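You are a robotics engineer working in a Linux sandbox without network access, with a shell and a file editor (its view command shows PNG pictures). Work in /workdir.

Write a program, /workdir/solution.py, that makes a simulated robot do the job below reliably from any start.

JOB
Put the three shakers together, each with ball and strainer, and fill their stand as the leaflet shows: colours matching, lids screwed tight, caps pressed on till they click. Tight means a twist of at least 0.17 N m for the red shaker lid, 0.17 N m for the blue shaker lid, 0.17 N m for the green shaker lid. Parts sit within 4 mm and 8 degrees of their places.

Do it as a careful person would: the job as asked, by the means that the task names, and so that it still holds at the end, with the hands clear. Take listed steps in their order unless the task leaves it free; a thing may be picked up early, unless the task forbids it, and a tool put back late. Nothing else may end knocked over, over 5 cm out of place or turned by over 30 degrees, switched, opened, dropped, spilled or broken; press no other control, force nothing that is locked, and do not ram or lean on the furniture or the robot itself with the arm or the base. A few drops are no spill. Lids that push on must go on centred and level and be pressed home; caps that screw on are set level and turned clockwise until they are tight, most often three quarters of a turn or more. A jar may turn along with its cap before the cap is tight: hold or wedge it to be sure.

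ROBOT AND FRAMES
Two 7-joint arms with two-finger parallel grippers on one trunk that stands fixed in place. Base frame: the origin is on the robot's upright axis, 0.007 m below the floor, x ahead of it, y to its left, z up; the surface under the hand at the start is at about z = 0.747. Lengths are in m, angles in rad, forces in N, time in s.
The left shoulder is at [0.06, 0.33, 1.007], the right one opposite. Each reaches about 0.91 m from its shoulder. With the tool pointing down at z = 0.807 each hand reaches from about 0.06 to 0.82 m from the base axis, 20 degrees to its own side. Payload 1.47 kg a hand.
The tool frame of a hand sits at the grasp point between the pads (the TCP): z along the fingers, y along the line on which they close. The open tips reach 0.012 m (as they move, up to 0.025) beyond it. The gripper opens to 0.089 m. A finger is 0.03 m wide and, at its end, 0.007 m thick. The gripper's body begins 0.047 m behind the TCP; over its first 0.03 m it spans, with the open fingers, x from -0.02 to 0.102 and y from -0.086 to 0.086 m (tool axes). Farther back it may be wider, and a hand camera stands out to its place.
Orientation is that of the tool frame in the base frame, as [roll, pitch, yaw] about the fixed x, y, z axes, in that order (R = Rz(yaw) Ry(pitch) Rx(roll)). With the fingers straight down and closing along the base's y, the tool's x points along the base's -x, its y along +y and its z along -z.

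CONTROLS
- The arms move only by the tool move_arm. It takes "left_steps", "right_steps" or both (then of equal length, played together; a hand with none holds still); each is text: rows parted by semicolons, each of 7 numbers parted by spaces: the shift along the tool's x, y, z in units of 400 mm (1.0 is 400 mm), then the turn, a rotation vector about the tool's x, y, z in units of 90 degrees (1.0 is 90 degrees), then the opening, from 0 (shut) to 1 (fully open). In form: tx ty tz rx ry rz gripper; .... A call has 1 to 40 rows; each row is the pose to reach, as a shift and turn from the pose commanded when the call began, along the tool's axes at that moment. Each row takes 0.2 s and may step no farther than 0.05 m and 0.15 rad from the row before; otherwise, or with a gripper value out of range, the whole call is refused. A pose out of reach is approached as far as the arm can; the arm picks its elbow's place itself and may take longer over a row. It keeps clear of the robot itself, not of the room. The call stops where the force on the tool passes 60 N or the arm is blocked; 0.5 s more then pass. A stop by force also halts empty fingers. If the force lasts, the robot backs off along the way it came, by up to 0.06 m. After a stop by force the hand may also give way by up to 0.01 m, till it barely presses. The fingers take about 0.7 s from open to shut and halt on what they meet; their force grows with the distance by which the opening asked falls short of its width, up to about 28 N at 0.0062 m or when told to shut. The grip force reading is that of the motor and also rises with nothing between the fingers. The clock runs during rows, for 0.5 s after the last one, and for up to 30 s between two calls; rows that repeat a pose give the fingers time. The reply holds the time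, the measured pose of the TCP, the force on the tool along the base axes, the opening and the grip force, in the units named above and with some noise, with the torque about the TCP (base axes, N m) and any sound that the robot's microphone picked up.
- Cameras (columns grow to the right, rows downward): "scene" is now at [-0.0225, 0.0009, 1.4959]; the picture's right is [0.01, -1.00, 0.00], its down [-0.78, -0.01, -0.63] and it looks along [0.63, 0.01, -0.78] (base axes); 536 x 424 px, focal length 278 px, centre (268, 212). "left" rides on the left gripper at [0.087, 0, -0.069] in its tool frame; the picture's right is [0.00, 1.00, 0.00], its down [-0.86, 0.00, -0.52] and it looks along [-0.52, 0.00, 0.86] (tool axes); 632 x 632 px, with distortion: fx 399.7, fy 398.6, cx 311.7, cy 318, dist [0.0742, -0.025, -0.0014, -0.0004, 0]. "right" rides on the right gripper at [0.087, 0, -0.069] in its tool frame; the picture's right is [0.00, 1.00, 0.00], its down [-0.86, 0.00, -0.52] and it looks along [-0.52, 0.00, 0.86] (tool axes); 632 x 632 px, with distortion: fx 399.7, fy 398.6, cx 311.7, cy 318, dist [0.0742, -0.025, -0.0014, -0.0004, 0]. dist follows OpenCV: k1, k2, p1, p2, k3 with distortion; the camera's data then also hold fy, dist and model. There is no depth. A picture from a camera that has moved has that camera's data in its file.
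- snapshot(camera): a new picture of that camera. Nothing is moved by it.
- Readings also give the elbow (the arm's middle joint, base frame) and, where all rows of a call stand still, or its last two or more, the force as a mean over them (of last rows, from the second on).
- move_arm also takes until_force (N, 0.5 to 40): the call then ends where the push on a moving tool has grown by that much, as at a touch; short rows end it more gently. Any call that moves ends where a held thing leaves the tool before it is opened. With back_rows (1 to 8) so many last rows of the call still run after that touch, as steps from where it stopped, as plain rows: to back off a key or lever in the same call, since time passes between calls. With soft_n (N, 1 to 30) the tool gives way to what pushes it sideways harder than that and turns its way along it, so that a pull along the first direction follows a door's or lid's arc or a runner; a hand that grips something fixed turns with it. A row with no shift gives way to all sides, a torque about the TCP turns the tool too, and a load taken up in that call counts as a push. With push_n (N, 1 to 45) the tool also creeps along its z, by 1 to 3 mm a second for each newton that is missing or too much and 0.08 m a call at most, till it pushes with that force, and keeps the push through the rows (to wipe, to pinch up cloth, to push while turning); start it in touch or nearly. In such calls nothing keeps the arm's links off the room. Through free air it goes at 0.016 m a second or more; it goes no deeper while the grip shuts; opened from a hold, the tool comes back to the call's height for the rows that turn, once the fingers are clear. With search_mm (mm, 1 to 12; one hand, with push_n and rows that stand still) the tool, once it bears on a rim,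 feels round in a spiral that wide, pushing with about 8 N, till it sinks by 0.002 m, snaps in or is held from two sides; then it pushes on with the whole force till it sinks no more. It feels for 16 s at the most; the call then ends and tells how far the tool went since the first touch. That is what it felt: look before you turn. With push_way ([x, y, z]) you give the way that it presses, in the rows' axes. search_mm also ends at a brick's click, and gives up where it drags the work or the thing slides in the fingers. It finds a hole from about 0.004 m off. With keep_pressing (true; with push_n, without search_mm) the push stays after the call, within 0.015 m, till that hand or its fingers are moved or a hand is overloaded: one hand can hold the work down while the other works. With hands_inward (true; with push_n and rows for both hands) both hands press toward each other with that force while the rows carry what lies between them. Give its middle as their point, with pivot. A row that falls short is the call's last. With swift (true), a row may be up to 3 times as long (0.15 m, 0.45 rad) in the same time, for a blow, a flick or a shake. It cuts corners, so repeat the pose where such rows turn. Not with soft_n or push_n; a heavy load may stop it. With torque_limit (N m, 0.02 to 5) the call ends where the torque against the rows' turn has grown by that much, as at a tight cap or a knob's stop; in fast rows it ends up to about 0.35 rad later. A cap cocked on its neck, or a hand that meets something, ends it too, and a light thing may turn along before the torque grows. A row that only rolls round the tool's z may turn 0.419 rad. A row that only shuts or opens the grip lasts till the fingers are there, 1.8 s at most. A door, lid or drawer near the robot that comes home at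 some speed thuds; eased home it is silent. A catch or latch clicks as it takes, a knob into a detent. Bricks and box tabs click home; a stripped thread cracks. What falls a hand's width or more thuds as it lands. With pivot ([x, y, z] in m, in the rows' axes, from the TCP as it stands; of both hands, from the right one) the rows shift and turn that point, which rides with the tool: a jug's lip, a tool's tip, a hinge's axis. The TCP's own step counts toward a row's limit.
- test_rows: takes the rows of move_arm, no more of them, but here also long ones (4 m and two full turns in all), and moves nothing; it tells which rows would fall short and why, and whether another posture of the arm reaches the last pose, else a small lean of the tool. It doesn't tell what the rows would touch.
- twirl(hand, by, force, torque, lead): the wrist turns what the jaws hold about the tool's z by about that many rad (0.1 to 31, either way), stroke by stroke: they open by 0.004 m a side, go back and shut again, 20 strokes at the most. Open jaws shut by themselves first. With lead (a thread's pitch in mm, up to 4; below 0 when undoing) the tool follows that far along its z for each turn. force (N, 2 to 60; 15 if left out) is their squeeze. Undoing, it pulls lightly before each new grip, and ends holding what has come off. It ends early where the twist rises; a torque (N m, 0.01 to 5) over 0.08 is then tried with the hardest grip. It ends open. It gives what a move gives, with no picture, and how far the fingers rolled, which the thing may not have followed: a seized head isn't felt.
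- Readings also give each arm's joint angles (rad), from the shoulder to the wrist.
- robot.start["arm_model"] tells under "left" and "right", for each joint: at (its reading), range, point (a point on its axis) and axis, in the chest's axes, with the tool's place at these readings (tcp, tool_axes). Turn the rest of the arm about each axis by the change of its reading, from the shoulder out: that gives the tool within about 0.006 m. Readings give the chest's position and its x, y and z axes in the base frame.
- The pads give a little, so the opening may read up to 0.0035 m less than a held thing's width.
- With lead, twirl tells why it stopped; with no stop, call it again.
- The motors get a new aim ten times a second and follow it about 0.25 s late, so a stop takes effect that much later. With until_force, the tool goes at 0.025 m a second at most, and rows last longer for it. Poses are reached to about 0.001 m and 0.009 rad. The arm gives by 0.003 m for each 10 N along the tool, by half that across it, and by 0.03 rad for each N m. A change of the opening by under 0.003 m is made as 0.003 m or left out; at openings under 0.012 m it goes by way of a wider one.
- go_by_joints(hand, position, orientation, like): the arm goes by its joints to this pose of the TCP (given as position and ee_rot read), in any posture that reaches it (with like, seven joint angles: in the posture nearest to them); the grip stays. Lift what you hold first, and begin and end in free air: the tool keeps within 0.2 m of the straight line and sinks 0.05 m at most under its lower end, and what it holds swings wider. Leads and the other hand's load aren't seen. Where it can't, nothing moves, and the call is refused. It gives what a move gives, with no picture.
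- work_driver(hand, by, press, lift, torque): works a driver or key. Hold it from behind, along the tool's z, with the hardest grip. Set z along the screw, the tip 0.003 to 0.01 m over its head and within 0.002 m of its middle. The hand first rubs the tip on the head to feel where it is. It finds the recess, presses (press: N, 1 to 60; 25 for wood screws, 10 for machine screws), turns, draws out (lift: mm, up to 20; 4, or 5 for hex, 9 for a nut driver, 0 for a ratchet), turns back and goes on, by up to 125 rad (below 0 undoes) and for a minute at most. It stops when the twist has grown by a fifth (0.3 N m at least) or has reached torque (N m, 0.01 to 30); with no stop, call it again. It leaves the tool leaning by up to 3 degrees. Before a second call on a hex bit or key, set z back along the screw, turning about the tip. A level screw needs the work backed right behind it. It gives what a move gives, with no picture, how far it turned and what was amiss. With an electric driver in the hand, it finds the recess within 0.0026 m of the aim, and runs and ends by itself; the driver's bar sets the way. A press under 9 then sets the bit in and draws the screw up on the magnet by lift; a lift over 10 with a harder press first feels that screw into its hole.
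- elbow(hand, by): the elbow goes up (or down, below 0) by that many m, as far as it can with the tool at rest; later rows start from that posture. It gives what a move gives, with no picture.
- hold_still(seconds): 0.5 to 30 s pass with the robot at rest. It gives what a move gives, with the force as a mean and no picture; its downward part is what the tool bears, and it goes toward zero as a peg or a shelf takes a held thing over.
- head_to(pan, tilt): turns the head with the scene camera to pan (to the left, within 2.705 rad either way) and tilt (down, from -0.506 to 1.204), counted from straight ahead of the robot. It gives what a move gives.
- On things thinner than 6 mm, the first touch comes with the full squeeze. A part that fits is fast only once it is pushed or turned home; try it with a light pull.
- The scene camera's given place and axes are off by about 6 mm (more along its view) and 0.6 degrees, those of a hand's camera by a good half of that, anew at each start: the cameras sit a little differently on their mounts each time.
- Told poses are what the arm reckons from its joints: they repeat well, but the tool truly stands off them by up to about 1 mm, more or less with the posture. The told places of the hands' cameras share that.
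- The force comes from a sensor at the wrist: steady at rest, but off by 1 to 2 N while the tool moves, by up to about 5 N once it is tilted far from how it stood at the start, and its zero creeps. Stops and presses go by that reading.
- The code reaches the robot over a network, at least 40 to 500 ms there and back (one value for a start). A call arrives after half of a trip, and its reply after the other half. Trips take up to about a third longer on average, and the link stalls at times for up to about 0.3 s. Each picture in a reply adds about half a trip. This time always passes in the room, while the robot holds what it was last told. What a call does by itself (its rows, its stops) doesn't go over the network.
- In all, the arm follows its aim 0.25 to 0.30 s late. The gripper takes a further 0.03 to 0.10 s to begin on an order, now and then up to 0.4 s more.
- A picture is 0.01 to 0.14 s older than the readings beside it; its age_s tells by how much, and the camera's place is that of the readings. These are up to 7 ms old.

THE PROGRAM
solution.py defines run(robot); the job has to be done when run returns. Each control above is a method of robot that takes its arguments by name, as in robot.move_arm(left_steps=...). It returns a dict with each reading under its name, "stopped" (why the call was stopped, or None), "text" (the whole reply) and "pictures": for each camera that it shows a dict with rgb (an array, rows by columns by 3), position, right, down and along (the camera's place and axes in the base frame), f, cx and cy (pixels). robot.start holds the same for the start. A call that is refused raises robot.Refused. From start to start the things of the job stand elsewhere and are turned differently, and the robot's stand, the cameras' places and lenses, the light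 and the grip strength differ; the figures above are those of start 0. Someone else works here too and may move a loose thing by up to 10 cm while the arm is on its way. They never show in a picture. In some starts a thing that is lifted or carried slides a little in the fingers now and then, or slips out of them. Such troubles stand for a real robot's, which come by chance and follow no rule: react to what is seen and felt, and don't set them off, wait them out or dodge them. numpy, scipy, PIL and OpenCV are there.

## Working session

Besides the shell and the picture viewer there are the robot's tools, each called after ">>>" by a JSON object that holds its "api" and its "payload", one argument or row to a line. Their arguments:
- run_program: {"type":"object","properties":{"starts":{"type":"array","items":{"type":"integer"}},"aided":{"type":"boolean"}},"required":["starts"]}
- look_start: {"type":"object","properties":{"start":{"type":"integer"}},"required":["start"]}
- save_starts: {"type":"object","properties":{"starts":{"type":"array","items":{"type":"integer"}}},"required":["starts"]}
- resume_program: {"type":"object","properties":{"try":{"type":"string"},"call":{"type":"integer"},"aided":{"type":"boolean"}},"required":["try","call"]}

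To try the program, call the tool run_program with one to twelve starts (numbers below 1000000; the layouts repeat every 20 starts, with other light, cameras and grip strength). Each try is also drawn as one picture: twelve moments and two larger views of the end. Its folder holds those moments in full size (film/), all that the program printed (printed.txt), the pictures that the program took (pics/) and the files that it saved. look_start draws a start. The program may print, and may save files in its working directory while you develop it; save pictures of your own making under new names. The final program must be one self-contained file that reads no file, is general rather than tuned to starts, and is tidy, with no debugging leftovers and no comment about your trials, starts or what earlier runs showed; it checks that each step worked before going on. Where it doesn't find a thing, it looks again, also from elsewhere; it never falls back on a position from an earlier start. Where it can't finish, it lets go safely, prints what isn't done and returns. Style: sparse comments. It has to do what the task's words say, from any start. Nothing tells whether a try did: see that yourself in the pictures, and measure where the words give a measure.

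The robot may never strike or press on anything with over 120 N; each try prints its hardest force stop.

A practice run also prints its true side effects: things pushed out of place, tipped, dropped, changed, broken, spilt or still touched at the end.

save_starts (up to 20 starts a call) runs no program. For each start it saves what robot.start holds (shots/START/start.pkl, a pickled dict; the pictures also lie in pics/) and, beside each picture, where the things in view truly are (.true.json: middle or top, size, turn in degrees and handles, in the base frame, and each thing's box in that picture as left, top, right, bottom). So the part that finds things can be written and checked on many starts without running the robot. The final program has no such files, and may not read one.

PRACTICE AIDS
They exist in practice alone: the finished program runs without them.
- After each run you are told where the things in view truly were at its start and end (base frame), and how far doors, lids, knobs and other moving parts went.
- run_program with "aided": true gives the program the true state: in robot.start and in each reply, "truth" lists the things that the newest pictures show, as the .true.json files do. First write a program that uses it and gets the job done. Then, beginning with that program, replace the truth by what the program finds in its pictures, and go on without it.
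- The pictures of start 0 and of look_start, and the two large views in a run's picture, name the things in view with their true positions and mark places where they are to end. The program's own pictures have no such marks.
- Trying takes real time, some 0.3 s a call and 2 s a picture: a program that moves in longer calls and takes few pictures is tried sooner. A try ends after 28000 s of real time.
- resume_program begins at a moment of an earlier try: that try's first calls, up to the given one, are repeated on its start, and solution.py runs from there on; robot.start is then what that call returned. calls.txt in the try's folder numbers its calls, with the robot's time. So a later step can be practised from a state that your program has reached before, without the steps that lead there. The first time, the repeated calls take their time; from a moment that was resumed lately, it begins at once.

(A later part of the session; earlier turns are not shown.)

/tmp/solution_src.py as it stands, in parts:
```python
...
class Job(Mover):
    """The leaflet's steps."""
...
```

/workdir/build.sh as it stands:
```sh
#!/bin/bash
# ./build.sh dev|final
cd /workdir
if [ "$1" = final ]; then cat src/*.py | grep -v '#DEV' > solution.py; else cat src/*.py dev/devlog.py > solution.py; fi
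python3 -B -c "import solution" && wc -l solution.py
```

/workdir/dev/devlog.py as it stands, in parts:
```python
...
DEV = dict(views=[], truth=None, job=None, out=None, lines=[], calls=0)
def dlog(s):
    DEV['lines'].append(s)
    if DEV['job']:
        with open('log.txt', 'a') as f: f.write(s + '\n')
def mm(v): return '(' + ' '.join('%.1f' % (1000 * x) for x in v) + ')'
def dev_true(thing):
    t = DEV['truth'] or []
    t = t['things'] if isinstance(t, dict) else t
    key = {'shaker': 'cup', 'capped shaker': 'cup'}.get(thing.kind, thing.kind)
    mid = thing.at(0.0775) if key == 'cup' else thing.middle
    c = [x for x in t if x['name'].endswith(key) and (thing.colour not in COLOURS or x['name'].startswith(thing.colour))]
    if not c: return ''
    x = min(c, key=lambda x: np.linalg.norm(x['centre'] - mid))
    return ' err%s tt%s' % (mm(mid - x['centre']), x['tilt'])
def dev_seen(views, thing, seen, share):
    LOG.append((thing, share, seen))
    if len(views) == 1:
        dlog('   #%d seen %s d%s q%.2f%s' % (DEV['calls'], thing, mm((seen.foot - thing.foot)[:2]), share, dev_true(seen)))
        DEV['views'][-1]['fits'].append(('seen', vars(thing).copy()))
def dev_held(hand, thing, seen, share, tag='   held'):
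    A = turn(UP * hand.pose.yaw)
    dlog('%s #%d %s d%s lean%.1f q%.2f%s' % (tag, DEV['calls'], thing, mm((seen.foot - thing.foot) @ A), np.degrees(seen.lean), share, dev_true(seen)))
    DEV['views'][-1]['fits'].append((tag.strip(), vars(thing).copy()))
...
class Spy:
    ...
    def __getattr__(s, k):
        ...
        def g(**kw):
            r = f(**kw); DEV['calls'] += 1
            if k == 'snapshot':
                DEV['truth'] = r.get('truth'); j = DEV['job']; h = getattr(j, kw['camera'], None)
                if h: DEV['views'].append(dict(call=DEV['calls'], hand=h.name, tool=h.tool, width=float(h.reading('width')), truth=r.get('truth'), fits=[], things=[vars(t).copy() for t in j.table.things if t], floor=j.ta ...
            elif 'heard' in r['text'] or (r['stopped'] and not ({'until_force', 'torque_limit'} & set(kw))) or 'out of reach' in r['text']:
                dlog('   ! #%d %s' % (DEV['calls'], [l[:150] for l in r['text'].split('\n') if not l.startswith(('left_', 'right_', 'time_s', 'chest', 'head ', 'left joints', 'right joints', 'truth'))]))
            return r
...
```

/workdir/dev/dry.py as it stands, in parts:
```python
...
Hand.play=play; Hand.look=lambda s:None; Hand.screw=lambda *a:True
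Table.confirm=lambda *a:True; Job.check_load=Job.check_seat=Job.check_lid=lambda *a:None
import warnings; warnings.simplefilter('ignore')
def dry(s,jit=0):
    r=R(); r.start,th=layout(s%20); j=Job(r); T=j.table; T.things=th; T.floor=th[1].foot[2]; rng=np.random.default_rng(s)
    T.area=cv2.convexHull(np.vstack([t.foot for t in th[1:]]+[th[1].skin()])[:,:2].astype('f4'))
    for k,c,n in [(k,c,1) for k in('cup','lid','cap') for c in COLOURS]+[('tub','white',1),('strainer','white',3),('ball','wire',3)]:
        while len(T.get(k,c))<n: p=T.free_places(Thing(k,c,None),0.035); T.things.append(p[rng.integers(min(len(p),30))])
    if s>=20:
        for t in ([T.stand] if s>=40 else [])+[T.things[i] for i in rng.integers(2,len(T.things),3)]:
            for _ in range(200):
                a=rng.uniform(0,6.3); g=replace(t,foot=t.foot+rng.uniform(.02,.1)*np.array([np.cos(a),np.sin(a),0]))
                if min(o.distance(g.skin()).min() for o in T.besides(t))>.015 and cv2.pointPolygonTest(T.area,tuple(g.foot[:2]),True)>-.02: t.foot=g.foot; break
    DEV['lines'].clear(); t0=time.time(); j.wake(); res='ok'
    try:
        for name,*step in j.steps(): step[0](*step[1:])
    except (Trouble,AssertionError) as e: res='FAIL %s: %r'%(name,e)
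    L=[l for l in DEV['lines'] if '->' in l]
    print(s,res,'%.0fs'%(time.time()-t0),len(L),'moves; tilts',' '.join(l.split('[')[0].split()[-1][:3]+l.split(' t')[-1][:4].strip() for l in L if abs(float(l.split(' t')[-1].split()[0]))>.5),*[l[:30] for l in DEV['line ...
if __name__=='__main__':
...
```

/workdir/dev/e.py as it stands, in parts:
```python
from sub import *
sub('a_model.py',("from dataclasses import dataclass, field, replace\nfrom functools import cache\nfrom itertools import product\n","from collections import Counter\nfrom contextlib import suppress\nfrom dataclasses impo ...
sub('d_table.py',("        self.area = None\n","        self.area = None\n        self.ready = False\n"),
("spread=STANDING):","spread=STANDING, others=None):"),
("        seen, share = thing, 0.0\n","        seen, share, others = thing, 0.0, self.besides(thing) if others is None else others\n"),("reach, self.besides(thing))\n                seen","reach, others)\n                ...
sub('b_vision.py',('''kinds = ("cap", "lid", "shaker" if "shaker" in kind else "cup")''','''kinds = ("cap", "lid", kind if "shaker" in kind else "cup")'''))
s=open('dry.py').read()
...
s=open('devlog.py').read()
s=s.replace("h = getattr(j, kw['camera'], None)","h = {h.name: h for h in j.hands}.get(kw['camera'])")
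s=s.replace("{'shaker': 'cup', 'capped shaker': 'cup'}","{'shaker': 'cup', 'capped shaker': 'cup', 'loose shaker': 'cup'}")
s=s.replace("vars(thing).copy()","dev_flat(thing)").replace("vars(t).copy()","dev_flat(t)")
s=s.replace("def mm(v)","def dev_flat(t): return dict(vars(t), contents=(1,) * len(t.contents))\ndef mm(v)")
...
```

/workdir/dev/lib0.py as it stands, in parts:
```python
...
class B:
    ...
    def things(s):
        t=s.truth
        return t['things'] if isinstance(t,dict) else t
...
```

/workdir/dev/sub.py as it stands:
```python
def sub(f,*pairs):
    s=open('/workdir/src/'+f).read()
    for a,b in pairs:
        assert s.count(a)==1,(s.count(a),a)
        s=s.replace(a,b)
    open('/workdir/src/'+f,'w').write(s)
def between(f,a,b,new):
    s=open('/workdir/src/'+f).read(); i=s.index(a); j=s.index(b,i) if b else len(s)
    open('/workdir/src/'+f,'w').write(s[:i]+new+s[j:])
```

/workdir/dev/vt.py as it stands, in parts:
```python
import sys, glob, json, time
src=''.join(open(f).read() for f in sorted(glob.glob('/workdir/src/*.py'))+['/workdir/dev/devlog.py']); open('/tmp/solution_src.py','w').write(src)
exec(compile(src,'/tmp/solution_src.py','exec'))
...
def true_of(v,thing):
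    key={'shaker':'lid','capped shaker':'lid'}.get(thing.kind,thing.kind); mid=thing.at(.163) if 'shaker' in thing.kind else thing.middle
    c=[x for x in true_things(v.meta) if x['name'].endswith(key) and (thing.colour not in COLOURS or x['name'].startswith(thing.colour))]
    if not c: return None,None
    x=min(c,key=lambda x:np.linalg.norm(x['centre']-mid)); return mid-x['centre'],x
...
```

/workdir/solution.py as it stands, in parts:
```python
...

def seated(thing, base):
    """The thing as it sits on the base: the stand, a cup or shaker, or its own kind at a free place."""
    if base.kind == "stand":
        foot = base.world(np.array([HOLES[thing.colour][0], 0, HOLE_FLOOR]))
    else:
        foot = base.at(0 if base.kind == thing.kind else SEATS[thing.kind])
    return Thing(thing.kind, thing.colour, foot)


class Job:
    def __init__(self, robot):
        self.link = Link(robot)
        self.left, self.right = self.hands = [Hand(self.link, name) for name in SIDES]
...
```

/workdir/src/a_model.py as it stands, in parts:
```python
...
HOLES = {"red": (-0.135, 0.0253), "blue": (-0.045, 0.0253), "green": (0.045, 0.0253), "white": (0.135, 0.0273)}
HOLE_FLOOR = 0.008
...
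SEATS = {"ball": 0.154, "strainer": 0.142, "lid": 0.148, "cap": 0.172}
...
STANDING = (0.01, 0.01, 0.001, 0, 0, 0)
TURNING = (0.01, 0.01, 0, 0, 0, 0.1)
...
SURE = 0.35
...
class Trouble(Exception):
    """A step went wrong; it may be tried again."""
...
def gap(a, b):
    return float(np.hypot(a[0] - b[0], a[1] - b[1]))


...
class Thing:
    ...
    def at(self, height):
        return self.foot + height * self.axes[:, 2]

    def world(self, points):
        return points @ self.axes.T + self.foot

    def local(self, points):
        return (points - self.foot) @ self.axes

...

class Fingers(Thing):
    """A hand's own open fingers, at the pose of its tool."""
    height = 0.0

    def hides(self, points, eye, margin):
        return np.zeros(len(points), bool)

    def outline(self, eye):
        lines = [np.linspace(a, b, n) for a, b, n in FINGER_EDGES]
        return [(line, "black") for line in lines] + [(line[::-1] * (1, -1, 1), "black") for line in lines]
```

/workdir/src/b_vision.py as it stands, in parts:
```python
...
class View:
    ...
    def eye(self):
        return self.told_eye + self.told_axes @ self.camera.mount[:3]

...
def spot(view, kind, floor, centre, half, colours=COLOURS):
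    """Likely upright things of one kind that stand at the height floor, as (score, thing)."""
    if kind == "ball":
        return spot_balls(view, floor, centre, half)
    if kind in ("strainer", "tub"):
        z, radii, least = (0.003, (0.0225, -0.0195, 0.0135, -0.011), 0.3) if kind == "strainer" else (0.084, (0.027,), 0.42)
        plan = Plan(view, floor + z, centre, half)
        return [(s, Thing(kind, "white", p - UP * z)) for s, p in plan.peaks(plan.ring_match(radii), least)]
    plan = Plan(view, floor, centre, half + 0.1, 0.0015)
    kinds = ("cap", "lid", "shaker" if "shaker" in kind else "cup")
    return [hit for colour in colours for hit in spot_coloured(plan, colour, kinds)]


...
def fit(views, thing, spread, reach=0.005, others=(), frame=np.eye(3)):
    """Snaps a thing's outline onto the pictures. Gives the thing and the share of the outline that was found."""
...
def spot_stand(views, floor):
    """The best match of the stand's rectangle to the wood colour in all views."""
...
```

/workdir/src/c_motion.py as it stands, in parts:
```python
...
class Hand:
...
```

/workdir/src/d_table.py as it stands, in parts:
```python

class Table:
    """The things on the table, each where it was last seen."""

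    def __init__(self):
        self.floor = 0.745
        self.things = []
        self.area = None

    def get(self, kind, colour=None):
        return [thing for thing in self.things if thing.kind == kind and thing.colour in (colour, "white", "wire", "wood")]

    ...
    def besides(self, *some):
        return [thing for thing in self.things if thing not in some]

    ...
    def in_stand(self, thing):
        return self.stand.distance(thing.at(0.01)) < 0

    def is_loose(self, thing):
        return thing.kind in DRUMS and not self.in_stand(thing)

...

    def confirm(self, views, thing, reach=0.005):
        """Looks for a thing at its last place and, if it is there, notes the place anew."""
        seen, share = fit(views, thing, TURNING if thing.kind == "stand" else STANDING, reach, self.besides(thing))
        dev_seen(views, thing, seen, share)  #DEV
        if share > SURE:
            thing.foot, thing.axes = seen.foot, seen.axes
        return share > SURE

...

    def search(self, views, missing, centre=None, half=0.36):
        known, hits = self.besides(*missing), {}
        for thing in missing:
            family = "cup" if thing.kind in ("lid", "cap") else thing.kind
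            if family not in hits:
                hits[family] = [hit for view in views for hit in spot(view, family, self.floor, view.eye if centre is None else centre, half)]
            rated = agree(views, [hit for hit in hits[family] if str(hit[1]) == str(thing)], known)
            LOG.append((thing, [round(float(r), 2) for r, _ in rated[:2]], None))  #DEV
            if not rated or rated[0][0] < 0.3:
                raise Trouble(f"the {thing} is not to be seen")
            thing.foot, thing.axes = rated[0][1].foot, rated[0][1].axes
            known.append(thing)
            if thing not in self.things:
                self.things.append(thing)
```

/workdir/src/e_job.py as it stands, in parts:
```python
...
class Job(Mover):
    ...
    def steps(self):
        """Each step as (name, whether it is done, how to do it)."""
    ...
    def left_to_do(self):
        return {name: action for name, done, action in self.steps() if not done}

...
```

```bash
cd /workdir/dev && cat > /tmp/e1.py <<'EOF'
import sys; sys.path.insert(0,'/workdir/dev')
from sub import *
sub('d_table.py',
("\nclass Table:", '''

def seated(thing, base):
    """The thing as it would sit in the stand, on a cup, or at the place of a stand-in of its own kind."""
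    if base.kind == "stand":
        foot = base.world(np.array([HOLES[thing.colour][0], 0, HOLE_FLOOR]))
    else:
        foot = base.at(0 if base.kind == thing.kind else SEATS[thing.kind])
    return Thing(thing.kind, thing.colour, foot)


class Table:'''),
("        self.area = None\n", "        self.area = None\n        self.ready = False\n"),
("    def is_loose(self", '''    def in_its_hole(self, thing):
        return np.linalg.norm(thing.foot - seated(thing, self.stand).foot) < 0.008 and thing.lean < 0.1

    def is_loose(self'''))
between('d_table.py', "    def confirm(self", "    def search(self", '''    def confirm(self, views, thing, spread=STANDING, others=None):
        """Looks for a thing at its last place and, if it is there, notes the place anew."""
        spread, others = TURNING if thing.kind == "stand" else spread, self.besides(thing) if others is None else others
        seen, share = fit(views, thing, spread, 0.004, others)
        if share < 0.75:
            seen, share = max((seen, share), fit(views, thing, spread, 0.012, others), key=lambda result: result[1])
        dev_seen(views, thing, seen, share)  #DEV
        if share > SURE:
            thing.foot, thing.axes = seen.foot, seen.axes
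        return share > SURE

    def take_stock(self, views):
        stand = self.stand
        if not self.confirm(views, stand):
            riders = [(thing, stand.local(thing.foot)) for thing in self.things[2:] if self.in_stand(thing)]
            seen = spot_stand(views, self.floor) or stand
            stand.foot, stand.axes = seen.foot, seen.axes
            if not self.confirm(views, stand):
                raise Trouble("the stand is not to be seen")
            for thing, place in riders:
                thing.foot = stand.world(place)
        self.search(views, [thing for thing in self.things[2:] if not self.confirm(views, thing)])

''')
sub('b_vision.py', ('"shaker" if "shaker" in kind else "cup")', 'kind if "shaker" in kind else "cup")'))
sub('a_model.py', ("\n\n\n\nclass Fingers", "\n\n\nclass Fingers"))
s=open('devlog.py').read()
s=s.replace("{'shaker': 'cup', 'capped shaker': 'cup'}","{'shaker': 'cup', 'capped shaker': 'cup', 'loose shaker': 'cup'}")
s=s.replace("h = getattr(j, kw['camera'], None)","h = {h.name: h for h in j.hands}.get(kw['camera'])")
s=s.replace("vars(thing).copy()","flat(thing)").replace("vars(t).copy()","flat(t)")
s=s.replace("def mm(v)","def flat(t): return dict(vars(t), contents=(1,) * len(t.contents))\ndef mm(v)")
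s=s.replace("""        dlog('   #%d seen %s d%s q%.2f%s' % (DEV['calls'], thing, mm((seen.foot - thing.foot)[:2]), share, dev_true(seen)))
""","""        dlog('   #%d seen %s d%s lean%.1f q%.2f%s' % (DEV['calls'], thing, mm(seen.foot - thing.foot), np.degrees(seen.lean), share, dev_true(seen)))
""")
s=s.replace("def dev_held(","""    elif share < 0.6 or gap(seen.foot, thing.foot) > 0.003:
        dlog('   #%d stock %s d%s q%.2f' % (DEV['calls'], thing, mm(seen.foot - thing.foot), share))
def dev_held(""")
open('devlog.py','w').write(s)
s=open('vt.py').read()
s=s.replace("key={'shaker':'lid','capped shaker':'lid'}","key={'shaker':'lid','capped shaker':'lid','loose shaker':'lid'}")
open('vt.py','w').write(s)
s=open('dry.py').read()
s=s.replace("Table.confirm=lambda *a:True; Job.check_load=Job.check_seat=Job.check_lid=lambda *a:None","""def confirm(self,views,t,spread=None,others=None):
    if others is not None: t.foot=np.array([*t.foot[:2],self.floor+.142])
    return True
def check_seat(self,hand,t,base): t.foot=seated(t,base).foot; t.axes=np.eye(3)
Table.confirm=confirm; Job.check_load=Hand.unwind=lambda *a:None; Job.check_seat=check_seat""")
s=s.replace("        for name,*step in j.steps(): step[0](*step[1:])","""        for _ in range(80):
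            if not (todo:=j.left_to_do()): break
            name,a=next(iter(todo.items())); a()
        else: res='LOOP '+name""")
s=s.replace("*[l[:30] for l in DEV['lines'] if l.startswith('pull')])","*[l[:30] for l in DEV['lines'] if l.startswith('pull')],*[l.split()[1][0]+l.split()[3] for l in DEV['lines'] if l.startswith('holding')])")
open('dry.py','w').write(s)
EOF
python3 /tmp/e1.py && export OMP_NUM_THREADS=1 && (python3 dry.py 0 1 2 3 4 5 6 7 8 9 2>&1 | tail -12 & python3 dry.py 10 11 12 13 14 15 16 17 18 19 2>&1 | tail -12; wait)
```

```text
0 ok 2s 23 moves; tilts  l-1.57 l-1.57 l-1.57
1 ok 2s 24 moves; tilts cup0.6 r1.2 r1.35 l-1.2
2 ok 2s 22 moves; tilts cup0.6 str0.6 cap0.6 cap0.6 cap0.6 l-1.2 l-1.57 l-1.57
3 ok 3s 22 moves; tilts cup0.6 cap0.6 l-1.2 l-1.2 l-1.2
4 ok 2s 23 moves; tilts  l-1.2 l-1.2 l-1.2
5 ok 4s 22 moves; tilts cup0.8 cup0.8 l-2.0 l-2.0 l-2.0
6 ok 2s 22 moves; tilts bal0.6 cap0.6 l-1.57 l-1.57 l-1.57
7 ok 7s 22 moves; tilts cap0.6 l-1.2 l-1.2 r2.0
8 ok 3s 23 moves; tilts cup0.8 bal0.8 l-1.57 l-1.57 l-1.57
9 ok 6s 22 moves; tilts cup0.6 str0.6 lid0.8 lid0.8 cup0.8 lid0.6 sha0.6 cap0.6 r1.2 r1.2 r1.2
10 ok 2s 23 moves; tilts cup0.6 l-1.2 l-1.2 l-1.2
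11 ok 3s 22 moves; tilts  r1.2 r1.57 r1.57
12 ok 7s 23 moves; tilts cup0.8 cup0.6 bal0.6 str0.6 cup0.6 sha0.6 cup0.6 sha0.6 cap0.6 cap0.6 l-1.57 l-1.57 l-1.57
13 ok 6s 23 moves; tilts cup0.6 lid0.6 lid0.6 cap0.6 r1.2 r1.2 r1.2
14 ok 3s 22 moves; tilts cap0.6 l-1.57 l-1.57 l-1.57
15 FAIL stand within reach: Trouble('there is no room to handle the green cap') 39s 3 moves; tilts  pull [-0.15563323 -0.03712545 
16 ok 8s 23 moves; tilts cup0.8 bal0.8 cap0.6 l-1.57 l-1.8 l-1.8
17 ok 2s 24 moves; tilts cup1.0 cup0.6 cap0.6 l-1.57 l-1.57 l-1.57
18 ok 4s 25 moves; tilts cup0.8 cup0.6 bal0.6 str0.6 str0.6 cup0.6 sha0.6 cap0.6 cap0.6 pull [-0.13985162  0.00644397  l-1.2 l-1.2 l-1.2
19 ok 4s 23 moves; tilts cup0.6 bal0.6 str0.6 cup0.6 sha0.6 cap0.6 r2.0 r2.0 r2.0
```

```bash
cd /workdir && ./build.sh dev
```

```text
1459 solution.py
```

>>> {"api": "run_program", "payload": {
  "starts": [60,61,65,68,69,73,77,78],
  "aided": true
}}

```text
start 60: the program ran to its end; ended at 815 s after 355 calls; force stops 0; side effects: none; picture: runs/019_start60/film.png
truly, at the start (base frame, m): shaker stand middle [0.689, 0.073, 0.763], turned -86.0 degrees; red shaker cup middle [0.552, 0.211, 0.825], turned -177.0 degrees; whisk ball middle [0.418, 0.065, 0.764], turned -177.0 degrees; strainer middle [0.722, 0.318, 0.758], turned -22.0 degrees; blue shaker cup middle [0.818, 0.325, 0.825], turned -105.0 degrees; whisk ball middle [0.575, 0.378, 0.764], turned -67.0 degrees; strainer middle [0.532, 0.041, 0.758], turned 55.0 degrees; green shaker cup middle [0.473, 0.303, 0.825], turned 118.0 degrees; whisk ball middle [0.582, 0.312, 0.764], turned -44.0 degrees; strainer middle [0.435, -0.085, 0.758], turned 115.0 degrees; whey tub middle [0.444, -0.249, 0.789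], turned 81.0 degrees; red shaker lid middle [0.713, -0.326, 0.768], turned -92.0 degrees; red spout cap middle [0.614, -0.29, 0.756], turned 102.0 degrees; blue shaker lid middle [0.618, -0.373, 0.768], turned -117.0 degrees; blue spout cap middle [0.593, -0.075, 0.756], turned 61.0 degrees; green shaker lid middle [0.686, -0.223, 0.768], turned -121.0 degrees
truly, at the end (base frame, m): shaker stand middle [0.689, 0.073, 0.763], turned -86.0 degrees; red shaker cup middle [0.501, 0.005, 0.825], turned 160.0 degrees; strainer middle [0.501, 0.005, 0.9], turned -54.0 degrees; blue shaker cup middle [0.686, 0.118, 0.833], turned -124.0 degrees; strainer middle [0.686, 0.118, 0.908], turned 68.0 degrees; green shaker cup middle [0.694, 0.027, 0.833], turned 86.0 degrees; strainer middle [0.694, 0.028, 0.908], turned 138.0 degrees; whey tub middle [0.444, -0.249, 0.789], turned 81.0 degrees; red shaker lid middle [0.489, -0.014, 0.908], turned -93.0 degrees; red spout cap middle [0.614, -0.29, 0.756], turned 102.0 degrees; blue shaker lid middle [0.618, -0.373, 0.768], turned -117.0 degrees; blue spout cap middle [0.593, -0.075, 0.756], turned 61.0 degrees; green shaker lid middle [0.686, -0.223, 0.768], turned -121.0 degrees; green spout cap middle [0.575, -0.201, 0.756], turned 104.0 degrees; address label middle [0.493, 0.652, 0.822], turned -87.0 degrees; label feeder middle [0.519, 0.654, 0.785], turned -87.0 degrees
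red shaker's lid: the red lid is not in its place
the red lid is not to be seen; looking again
the red lid is not to be seen; looking again
the red lid is not to be seen; looking again
Stopped because not every part could be found. Not done: red shaker's lid, red lid tight, red shaker in the stand, blue shaker's lid, blue lid tight, green shaker's lid, green lid tight, red shaker's cap, blue shaker's cap, green shaker's cap, tub in the stand.

start 61: the program ran to its end; ended at 565 s after 275 calls; force stops 0; side effects: none; picture: runs/019_start61/film.png
truly, at the start (base frame, m): shaker stand middle [0.68, 0.202, 0.763], turned -85.0 degrees; red shaker cup middle [0.838, 0.462, 0.825], turned -74.0 degrees; whisk ball middle [0.405, 0.518, 0.764], turned 106.0 degrees; strainer middle [0.531, 0.358, 0.758], turned -170.0 degrees; blue shaker cup middle [0.67, 0.507, 0.825], turned -139.0 degrees; whisk ball middle [0.546, 0.555, 0.764], turned 178.0 degrees; strainer middle [0.495, 0.15, 0.758], turned -171.0 degrees; green shaker cup middle [0.48, 0.501, 0.825], turned -80.0 degrees; whisk ball middle [0.451, 0.207, 0.764], turned -77.0 degrees; strainer middle [0.826, 0.287, 0.758], turned 30.0 degrees; whey tub middle [0.446, 0.296, 0.789], turned -158.0 degrees; red shaker lid middle [0.59, -0.159, 0.768], turned 178.0 degrees; red spout cap middle [0.486, -0.216, 0.756], turned -134.0 degrees; blue shaker lid middle [0.491, -0.082, 0.768], turned 165.0 degrees; blue spout cap middle [0.534, 0.007, 0.756], turned -23.0 degrees; green shaker lid middle [0.633, -0.068, 0.768], turned 9.0 degrees
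truly, at the end (base frame, m): shaker stand middle [0.681, 0.202, 0.763], turned -85.0 degrees; red shaker cup middle [0.669, 0.336, 0.833], turned -83.0 degrees; whisk ball middle [0.405, 0.518, 0.764], turned 106.0 degrees; strainer middle [0.531, 0.358, 0.758], turned -170.0 degrees; blue shaker cup middle [0.677, 0.247, 0.833], turned 163.0 degrees; whisk ball middle [0.538, 0.688, 0.765], turned -166.0 degrees; strainer middle [0.495, 0.15, 0.758], turned -171.0 degrees; green shaker cup middle [0.685, 0.157, 0.833], turned -140.0 degrees; whisk ball middle [0.451, 0.207, 0.764], turned -77.0 degrees; strainer middle [0.461, 0.059, 0.758], turned 11.0 degrees; whey tub middle [0.446, 0.296, 0.789], turned -158.0 degrees; red shaker lid middle [0.59, -0.159, 0.768], turned 178.0 degrees; red spout cap middle [0.486, -0.216, 0.756], turned -134.0 degrees; blue shaker lid middle [0.491, -0.082, 0.768], turned 165.0 degrees; blue spout cap middle [0.534, 0.007, 0.756], turned -23.0 degrees; green shaker lid middle [0.633, -0.068, 0.768], turned 9.0 degrees
red shaker's ball: the ball slipped out of the fingers
the ball is not to be seen; looking again
the ball is not to be seen; looking again
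the ball is not to be seen; looking again
Stopped because not every part could be found. Not done: red shaker's ball, blue shaker's ball, green shaker's ball, red shaker's strainer, blue shaker's strainer, green shaker's strainer, red shaker's lid, red lid tight, blue shaker's lid, blue lid tight, green shaker's lid, green lid tight, red shaker's cap, blue shaker's cap, green shaker's cap, tub in the stand.

start 65: the program ran to its end; ended at 1049 s after 495 calls; force stops 0; side effects: none; picture: runs/019_start65/film.png
truly, at the start (base frame, m): shaker stand middle [0.695, -0.055, 0.76], turned -91.0 degrees; red shaker cup middle [0.84, 0.035, 0.821], turned -50.0 degrees; whisk ball middle [0.446, 0.091, 0.761], turned 89.0 degrees; strainer middle [0.57, -0.139, 0.754], turned 35.0 degrees; blue shaker cup middle [0.541, 0.11, 0.821], turned -40.0 degrees; whisk ball middle [0.659, 0.25, 0.761], turned -135.0 degrees; strainer middle [0.575, 0.25, 0.754], turned 74.0 degrees; green shaker cup middle [0.647, 0.335, 0.821], turned -6.0 degrees; whisk ball middle [0.452, 0.294, 0.761], turned 79.0 degrees; strainer middle [0.491, -0.219, 0.754], turned -173.0 degrees; whey tub middle [0.529, -0.043, 0.786], turned 118.0 degrees; red shaker lid middle [0.66, -0.427, 0.765], turned -35.0 degrees; red spout cap middle [0.471, -0.149, 0.753], turned 12.0 degrees; blue shaker lid middle [0.544, -0.311, 0.765], turned -35.0 degrees; blue spout cap middle [0.482, -0.439, 0.753], turned -157.0 degrees; green shaker lid middle [0.66, -0.305, 0.765], turned 152.0 degrees
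truly, at the end (base frame, m): shaker stand middle [0.695, -0.055, 0.76], turned -91.0 degrees; red shaker cup middle [0.698, 0.081, 0.829], turned -51.0 degrees; strainer middle [0.697, -0.01, 0.904], turned 18.0 degrees; blue shaker cup middle [0.697, -0.01, 0.829], turned -32.0 degrees; strainer middle [0.698, 0.081, 0.904], turned 62.0 degrees; green shaker cup middle [0.695, -0.1, 0.829], turned -44.0 degrees; strainer middle [0.696, -0.101, 0.905], turned -163.0 degrees; whey tub middle [0.529, -0.043, 0.786], turned 118.0 degrees; red shaker lid middle [0.66, -0.427, 0.765], turned -35.0 degrees; red spout cap middle [0.471, -0.149, 0.753], turned 12.0 degrees; blue shaker lid middle [0.544, -0.311, 0.765], turned -35.0 degrees; blue spout cap middle [0.482, -0.439, 0.753], turned -157.0 degrees; green shaker lid middle [0.66, -0.305, 0.765], turned 152.0 degrees; green spout cap middle [0.44, -0.388, 0.753], turned -103.0 degrees; address label middle [0.564, 0.57, 0.819], turned -91.0 degrees; label feeder middle [0.59, 0.57, 0.781], turned -91.0 degrees
blue shaker's ball: the ball has moved
green shaker's strainer: the strainer sits askew
green shaker's strainer: the strainer slipped out of the fingers
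green shaker's strainer: the fingers missed the strainer
the strainer is not to be seen; looking again
green shaker's strainer: the fingers missed the strainer
green shaker's strainer: the fingers missed the strainer
green shaker's strainer: the fingers missed the strainer
Stopped because the fingers missed the strainer. Not done: green shaker's strainer, red shaker's lid, red lid tight, blue shaker's lid, blue lid tight, green shaker's lid, green lid tight, red shaker's cap, blue shaker's cap, green shaker's cap, tub in the stand.

start 68: the program ran to its end; ended at 1773 s after 832 calls; force stops 0; side effects: none; picture: runs/019_start68/film.png
truly, at the start (base frame, m): shaker stand middle [0.627, -0.135, 0.766], turned -96.0 degrees; red shaker cup middle [0.512, -0.022, 0.827], turned 96.0 degrees; whisk ball middle [0.818, 0.129, 0.767], turned -167.0 degrees; strainer middle [0.516, 0.073, 0.76], turned -83.0 degrees; blue shaker cup middle [0.512, 0.163, 0.827], turned -148.0 degrees; whisk ball middle [0.426, 0.074, 0.767], turned 25.0 degrees; strainer middle [0.385, -0.128, 0.76], turned -50.0 degrees; green shaker cup middle [0.59, 0.246, 0.827], turned -176.0 degrees; whisk ball middle [0.763, 0.053, 0.767], turned -62.0 degrees; strainer middle [0.406, -0.232, 0.76], turned 63.0 degrees; whey tub middle [0.505, -0.102, 0.792], turned 78.0 degrees; red shaker lid middle [0.457, -0.537, 0.771], turned 4.0 degrees; red spout cap middle [0.568, -0.478, 0.759], turned 39.0 degrees; blue shaker lid middle [0.495, -0.362, 0.771], turned -24.0 degrees; blue spout cap middle [0.32, -0.345, 0.759], turned 156.0 degrees; green shaker lid middle [0.602, -0.395, 0.771], turned 96.0 degrees
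truly, at the end (base frame, m): shaker stand middle [0.627, -0.135, 0.766], turned -96.0 degrees; red shaker cup middle [0.641, -0.001, 0.835], turned 83.0 degrees; blue shaker cup middle [0.632, -0.091, 0.835], turned 152.0 degrees; green shaker cup middle [0.623, -0.179, 0.835], turned 155.0 degrees; whey tub middle [0.505, -0.102, 0.792], turned 78.0 degrees; red shaker lid middle [0.641, -0.001, 0.921], turned -124.0 degrees; red spout cap middle [0.501, -0.002, 0.759], turned 38.0 degrees; blue shaker lid middle [0.632, -0.091, 0.921], turned 174.0 degrees; blue spout cap middle [0.32, -0.345, 0.759], turned 156.0 degrees; green shaker lid middle [0.623, -0.179, 0.921], turned -74.0 degrees; green spout cap middle [0.512, -0.25, 0.759], turned -150.0 degrees; address label middle [0.523, 0.525, 0.825], turned -95.0 degrees; label feeder middle [0.549, 0.523, 0.787], turned -95.0 degrees; red tape gun middle [0.462, 0.691, 0.779], turned -3.0 degrees
red shaker's strainer: the strainer sits askew
red shaker's cap: the red cap didn't click
red shaker's cap: the red cap didn't click
red shaker's cap: the red cap didn't click
red shaker's cap: the red cap didn't click
red shaker's cap: the red cap didn't click
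red shaker's cap: the red cap didn't click
Stopped because the red cap didn't click. Not done: red shaker's cap, blue shaker's cap, green shaker's cap, tub in the stand.

start 69: the program ran to its end; ended at 1627 s after 653 calls; force stops 0; side effects: none; picture: runs/019_start69/film.png
truly, at the start (base frame, m): shaker stand middle [0.673, -0.048, 0.761], turned -74.0 degrees; red shaker cup middle [0.622, 0.34, 0.822], turned -148.0 degrees; strainer middle [0.476, 0.153, 0.755], turned 27.0 degrees; blue shaker cup middle [0.642, 0.213, 0.822], turned 170.0 degrees; whisk ball middle [0.469, 0.317, 0.762], turned 132.0 degrees; strainer middle [0.824, 0.105, 0.755], turned -97.0 degrees; green shaker cup middle [0.803, 0.198, 0.822], turned -37.0 degrees; whisk ball middle [0.828, 0.315, 0.762], turned 168.0 degrees; strainer middle [0.48, -0.112, 0.755], turned -143.0 degrees; whey tub middle [0.529, 0.057, 0.787], turned -16.0 degrees; red shaker lid middle [0.683, -0.289, 0.766], turned 31.0 degrees; red spout cap middle [0.545, -0.265, 0.754], turned -5.0 degrees; blue shaker lid middle [0.536, -0.339, 0.766], turned 17.0 degrees; blue spout cap middle [0.66, -0.366, 0.754], turned -6.0 degrees; green shaker lid middle [0.468, -0.209, 0.766], turned -41.0 degrees; green spout cap middle [0.464, -0.378, 0.754], turned 75.0 degrees
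truly, at the end (base frame, m): shaker stand middle [0.672, -0.048, 0.761], turned -74.0 degrees; red shaker cup middle [0.635, 0.081, 0.83], turned 155.0 degrees; blue shaker cup middle [0.661, -0.005, 0.83], turned 139.0 degrees; green shaker cup middle [0.685, -0.092, 0.83], turned -76.0 degrees; whey tub middle [0.558, -0.139, 0.787], turned -69.0 degrees; red shaker lid middle [0.635, 0.081, 0.916], turned -162.0 degrees; red spout cap middle [0.635, 0.081, 0.932], turned 25.0 degrees; blue shaker lid middle [0.661, -0.005, 0.916], turned -177.0 degrees; blue spout cap middle [0.661, -0.005, 0.932], turned 27.0 degrees; green shaker lid middle [0.685, -0.092, 0.916], turned -164.0 degrees; green spout cap middle [0.464, -0.378, 0.754], turned 75.0 degrees; address label middle [0.547, 0.623, 0.82], turned -88.0 degrees; label feeder middle [0.573, 0.624, 0.782], turned -88.0 degrees
red lid tight: something is in the way at the red loose shaker
red lid tight: the tub sits askew
blue shaker's cap: the blue cap is not in its place
the blue cap is not to be seen; looking again
the blue cap is not to be seen; looking again
the blue cap is not to be seen; looking again
Stopped because not every part could be found. Not done: blue shaker's cap, green shaker's cap, tub in the stand.

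start 73: the program ran to its end; ended at 1409 s after 650 calls; force stops 0; side effects: none; picture: runs/019_start73/film.png
truly, at the start (base frame, m): shaker stand middle [0.684, 0.158, 0.761], turned -89.0 degrees; whisk ball middle [0.443, 0.193, 0.762], turned -122.0 degrees; strainer middle [0.526, 0.319, 0.755], turned -152.0 degrees; blue shaker cup middle [0.878, 0.29, 0.822], turned 78.0 degrees; whisk ball middle [0.575, 0.236, 0.762], turned -85.0 degrees; strainer middle [0.613, 0.474, 0.755], turned 150.0 degrees; green shaker cup middle [0.444, 0.546, 0.822], turned -112.0 degrees; whisk ball middle [0.524, 0.529, 0.762], turned -132.0 degrees; strainer middle [0.572, -0.069, 0.755], turned -114.0 degrees; whey tub middle [0.492, -0.02, 0.787], turned 9.0 degrees; red shaker lid middle [0.53, -0.191, 0.766], turned 109.0 degrees; red spout cap middle [0.472, 0.11, 0.754], turned -97.0 degrees; blue shaker lid middle [0.564, 0.117, 0.766], turned -115.0 degrees; blue spout cap middle [0.451, -0.167, 0.754], turned -158.0 degrees; green shaker lid middle [0.689, -0.184, 0.766], turned 11.0 degrees; green spout cap middle [0.451, -0.088, 0.754], turned -151.0 degrees
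truly, at the end (base frame, m): shaker stand middle [0.684, 0.158, 0.761], turned -89.0 degrees; red shaker cup middle [0.682, 0.292, 0.83], turned 68.0 degrees; blue shaker cup middle [0.683, 0.202, 0.83], turned 54.0 degrees; green shaker cup middle [0.685, 0.113, 0.83], turned 160.0 degrees; whey tub middle [0.492, -0.02, 0.787], turned 9.0 degrees; red shaker lid middle [0.682, 0.292, 0.916], turned -65.0 degrees; red spout cap middle [0.682, 0.292, 0.932], turned -26.0 degrees; blue shaker lid middle [0.683, 0.202, 0.916], turned 38.0 degrees; blue spout cap middle [0.683, 0.202, 0.932], turned -117.0 degrees; green shaker lid middle [0.685, 0.113, 0.916], turned -168.0 degrees; green spout cap middle [0.685, 0.113, 0.932], turned -77.0 degrees; cable sheave middle [0.502, -0.568, 0.754], turned -89.0 degrees
green shaker's cap: the green cap sits askew
green shaker's cap: the green cap is not to be seen
the green cap is not to be seen; looking again
the green cap is not to be seen; looking again
the green cap is not to be seen; looking again
Stopped because not every part could be found. Not done: green shaker's cap, tub in the stand.

start 77: the program ran to its end; ended at 1203 s after 566 calls; force stops 0; side effects: none; picture: runs/019_start77/film.png
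truly, at the start (base frame, m): shaker stand middle [0.727, 0.075, 0.752], turned -87.0 degrees; red shaker cup middle [0.728, 0.334, 0.814], turned -2.0 degrees; whisk ball middle [0.614, 0.267, 0.753], turned 14.0 degrees; strainer middle [0.582, 0.192, 0.747], turned -106.0 degrees; blue shaker cup middle [0.93, 0.192, 0.814], turned 14.0 degrees; whisk ball middle [0.567, 0.375, 0.753], turned 137.0 degrees; strainer middle [0.494, -0.075, 0.747], turned 121.0 degrees; green shaker cup middle [0.647, 0.371, 0.814], turned -53.0 degrees; whisk ball middle [0.479, 0.269, 0.753], turned -118.0 degrees; strainer middle [0.471, 0.15, 0.747], turned 122.0 degrees; whey tub middle [0.543, -0.161, 0.778], turned -122.0 degrees; red shaker lid middle [0.68, -0.316, 0.757], turned 39.0 degrees; red spout cap middle [0.564, -0.279, 0.745], turned -102.0 degrees; blue shaker lid middle [0.577, 0.044, 0.757], turned 164.0 degrees; blue spout cap middle [0.477, -0.251, 0.745], turned 149.0 degrees; green shaker lid middle [0.576, -0.065, 0.757], turned -14.0 degrees
truly, at the end (base frame, m): shaker stand middle [0.727, 0.075, 0.752], turned -87.0 degrees; red shaker cup middle [0.72, 0.21, 0.822], turned -66.0 degrees; blue shaker cup middle [0.726, 0.12, 0.822], turned -3.0 degrees; green shaker cup middle [0.731, 0.031, 0.822], turned -166.0 degrees; whey tub middle [0.735, -0.059, 0.786], turned -108.0 degrees; red shaker lid middle [0.72, 0.21, 0.907], turned -128.0 degrees; red spout cap middle [0.72, 0.21, 0.923], turned -45.0 degrees; blue shaker lid middle [0.726, 0.12, 0.907], turned -109.0 degrees; blue spout cap middle [0.726, 0.12, 0.923], turned -162.0 degrees; green shaker lid middle [0.731, 0.031, 0.907], turned 58.0 degrees; green spout cap middle [0.731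, 0.031, 0.923], turned 110.0 degrees; cable sheave middle [0.532, -0.632, 0.745], turned -90.0 degrees
All three shakers and the tub are in the stand.

start 78: the program ran to its end; ended at 887 s after 417 calls; force stops 0; side effects: none; picture: runs/019_start78/film.png
truly, at the start (base frame, m): shaker stand middle [0.803, 0.063, 0.755], turned 171.0 degrees; red shaker cup middle [0.734, 0.193, 0.817], turned 10.0 degrees; whisk ball middle [0.495, 0.094, 0.756], turned 99.0 degrees; strainer middle [0.536, 0.193, 0.75], turned -57.0 degrees; blue shaker cup middle [0.888, 0.183, 0.817], turned -163.0 degrees; whisk ball middle [0.561, 0.016, 0.756], turned 168.0 degrees; strainer middle [0.701, -0.038, 0.75], turned 103.0 degrees; green shaker cup middle [0.749, 0.313, 0.817], turned 91.0 degrees; whisk ball middle [0.53, 0.326, 0.756], turned 86.0 degrees; strainer middle [0.457, -0.091, 0.75], turned 68.0 degrees; whey tub middle [0.504, -0.366, 0.781], turned 175.0 degrees; red shaker lid middle [0.605, -0.36, 0.76], turned -68.0 degrees; red spout cap middle [0.578, -0.27, 0.748], turned 41.0 degrees; blue shaker lid middle [0.598, -0.176, 0.76], turned 2.0 degrees; blue spout cap middle [0.556, -0.435, 0.748], turned 29.0 degrees; green shaker lid middle [0.477, -0.448, 0.76], turned -154.0 degrees
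truly, at the end (base frame, m): shaker stand middle [0.663, 0.07, 0.755], turned 172.0 degrees; red shaker cup middle [0.797, 0.05, 0.825], turned 3.0 degrees; strainer middle [0.797, 0.05, 0.9], turned -62.0 degrees; blue shaker cup middle [0.707, 0.065, 0.825], turned -177.0 degrees; strainer middle [0.701, -0.038, 0.75], turned 103.0 degrees; green shaker cup middle [0.619, 0.078, 0.825], turned 67.0 degrees; whisk ball middle [0.798, 0.047, 0.769], turned 59.0 degrees; strainer middle [0.457, -0.091, 0.75], turned 68.0 degrees; whey tub middle [0.504, -0.366, 0.781], turned 175.0 degrees; red shaker lid middle [0.605, -0.36, 0.76], turned -68.0 degrees; red spout cap middle [0.578, -0.27, 0.748], turned 41.0 degrees; blue shaker lid middle [0.598, -0.176, 0.76], turned 2.0 degrees; green shaker lid middle [0.477, -0.448, 0.76], turned -154.0 degrees; green spout cap middle [0.555, -0.1, 0.748], turned 141.0 degrees; address label middle [0.637, 0.582, 0.814], turned -95.0 degrees
red shaker's strainer: the strainer sits askew
red shaker's strainer: the strainer sits badly in the fingers
red shaker's strainer: something is in the way at the strainer
red shaker's strainer: something is in the way at the strainer
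red shaker's strainer: something is in the way at the strainer
red shaker's strainer: the strainer sits badly in the fingers
Stopped because the strainer sits badly in the fingers. Not done: red shaker's strainer, blue shaker's strainer, green shaker's strainer, red shaker's lid, red lid tight, blue shaker's lid, blue lid tight, green shaker's lid, green lid tight, red shaker's cap, blue shaker's cap, green shaker's cap, tub in the stand.
```

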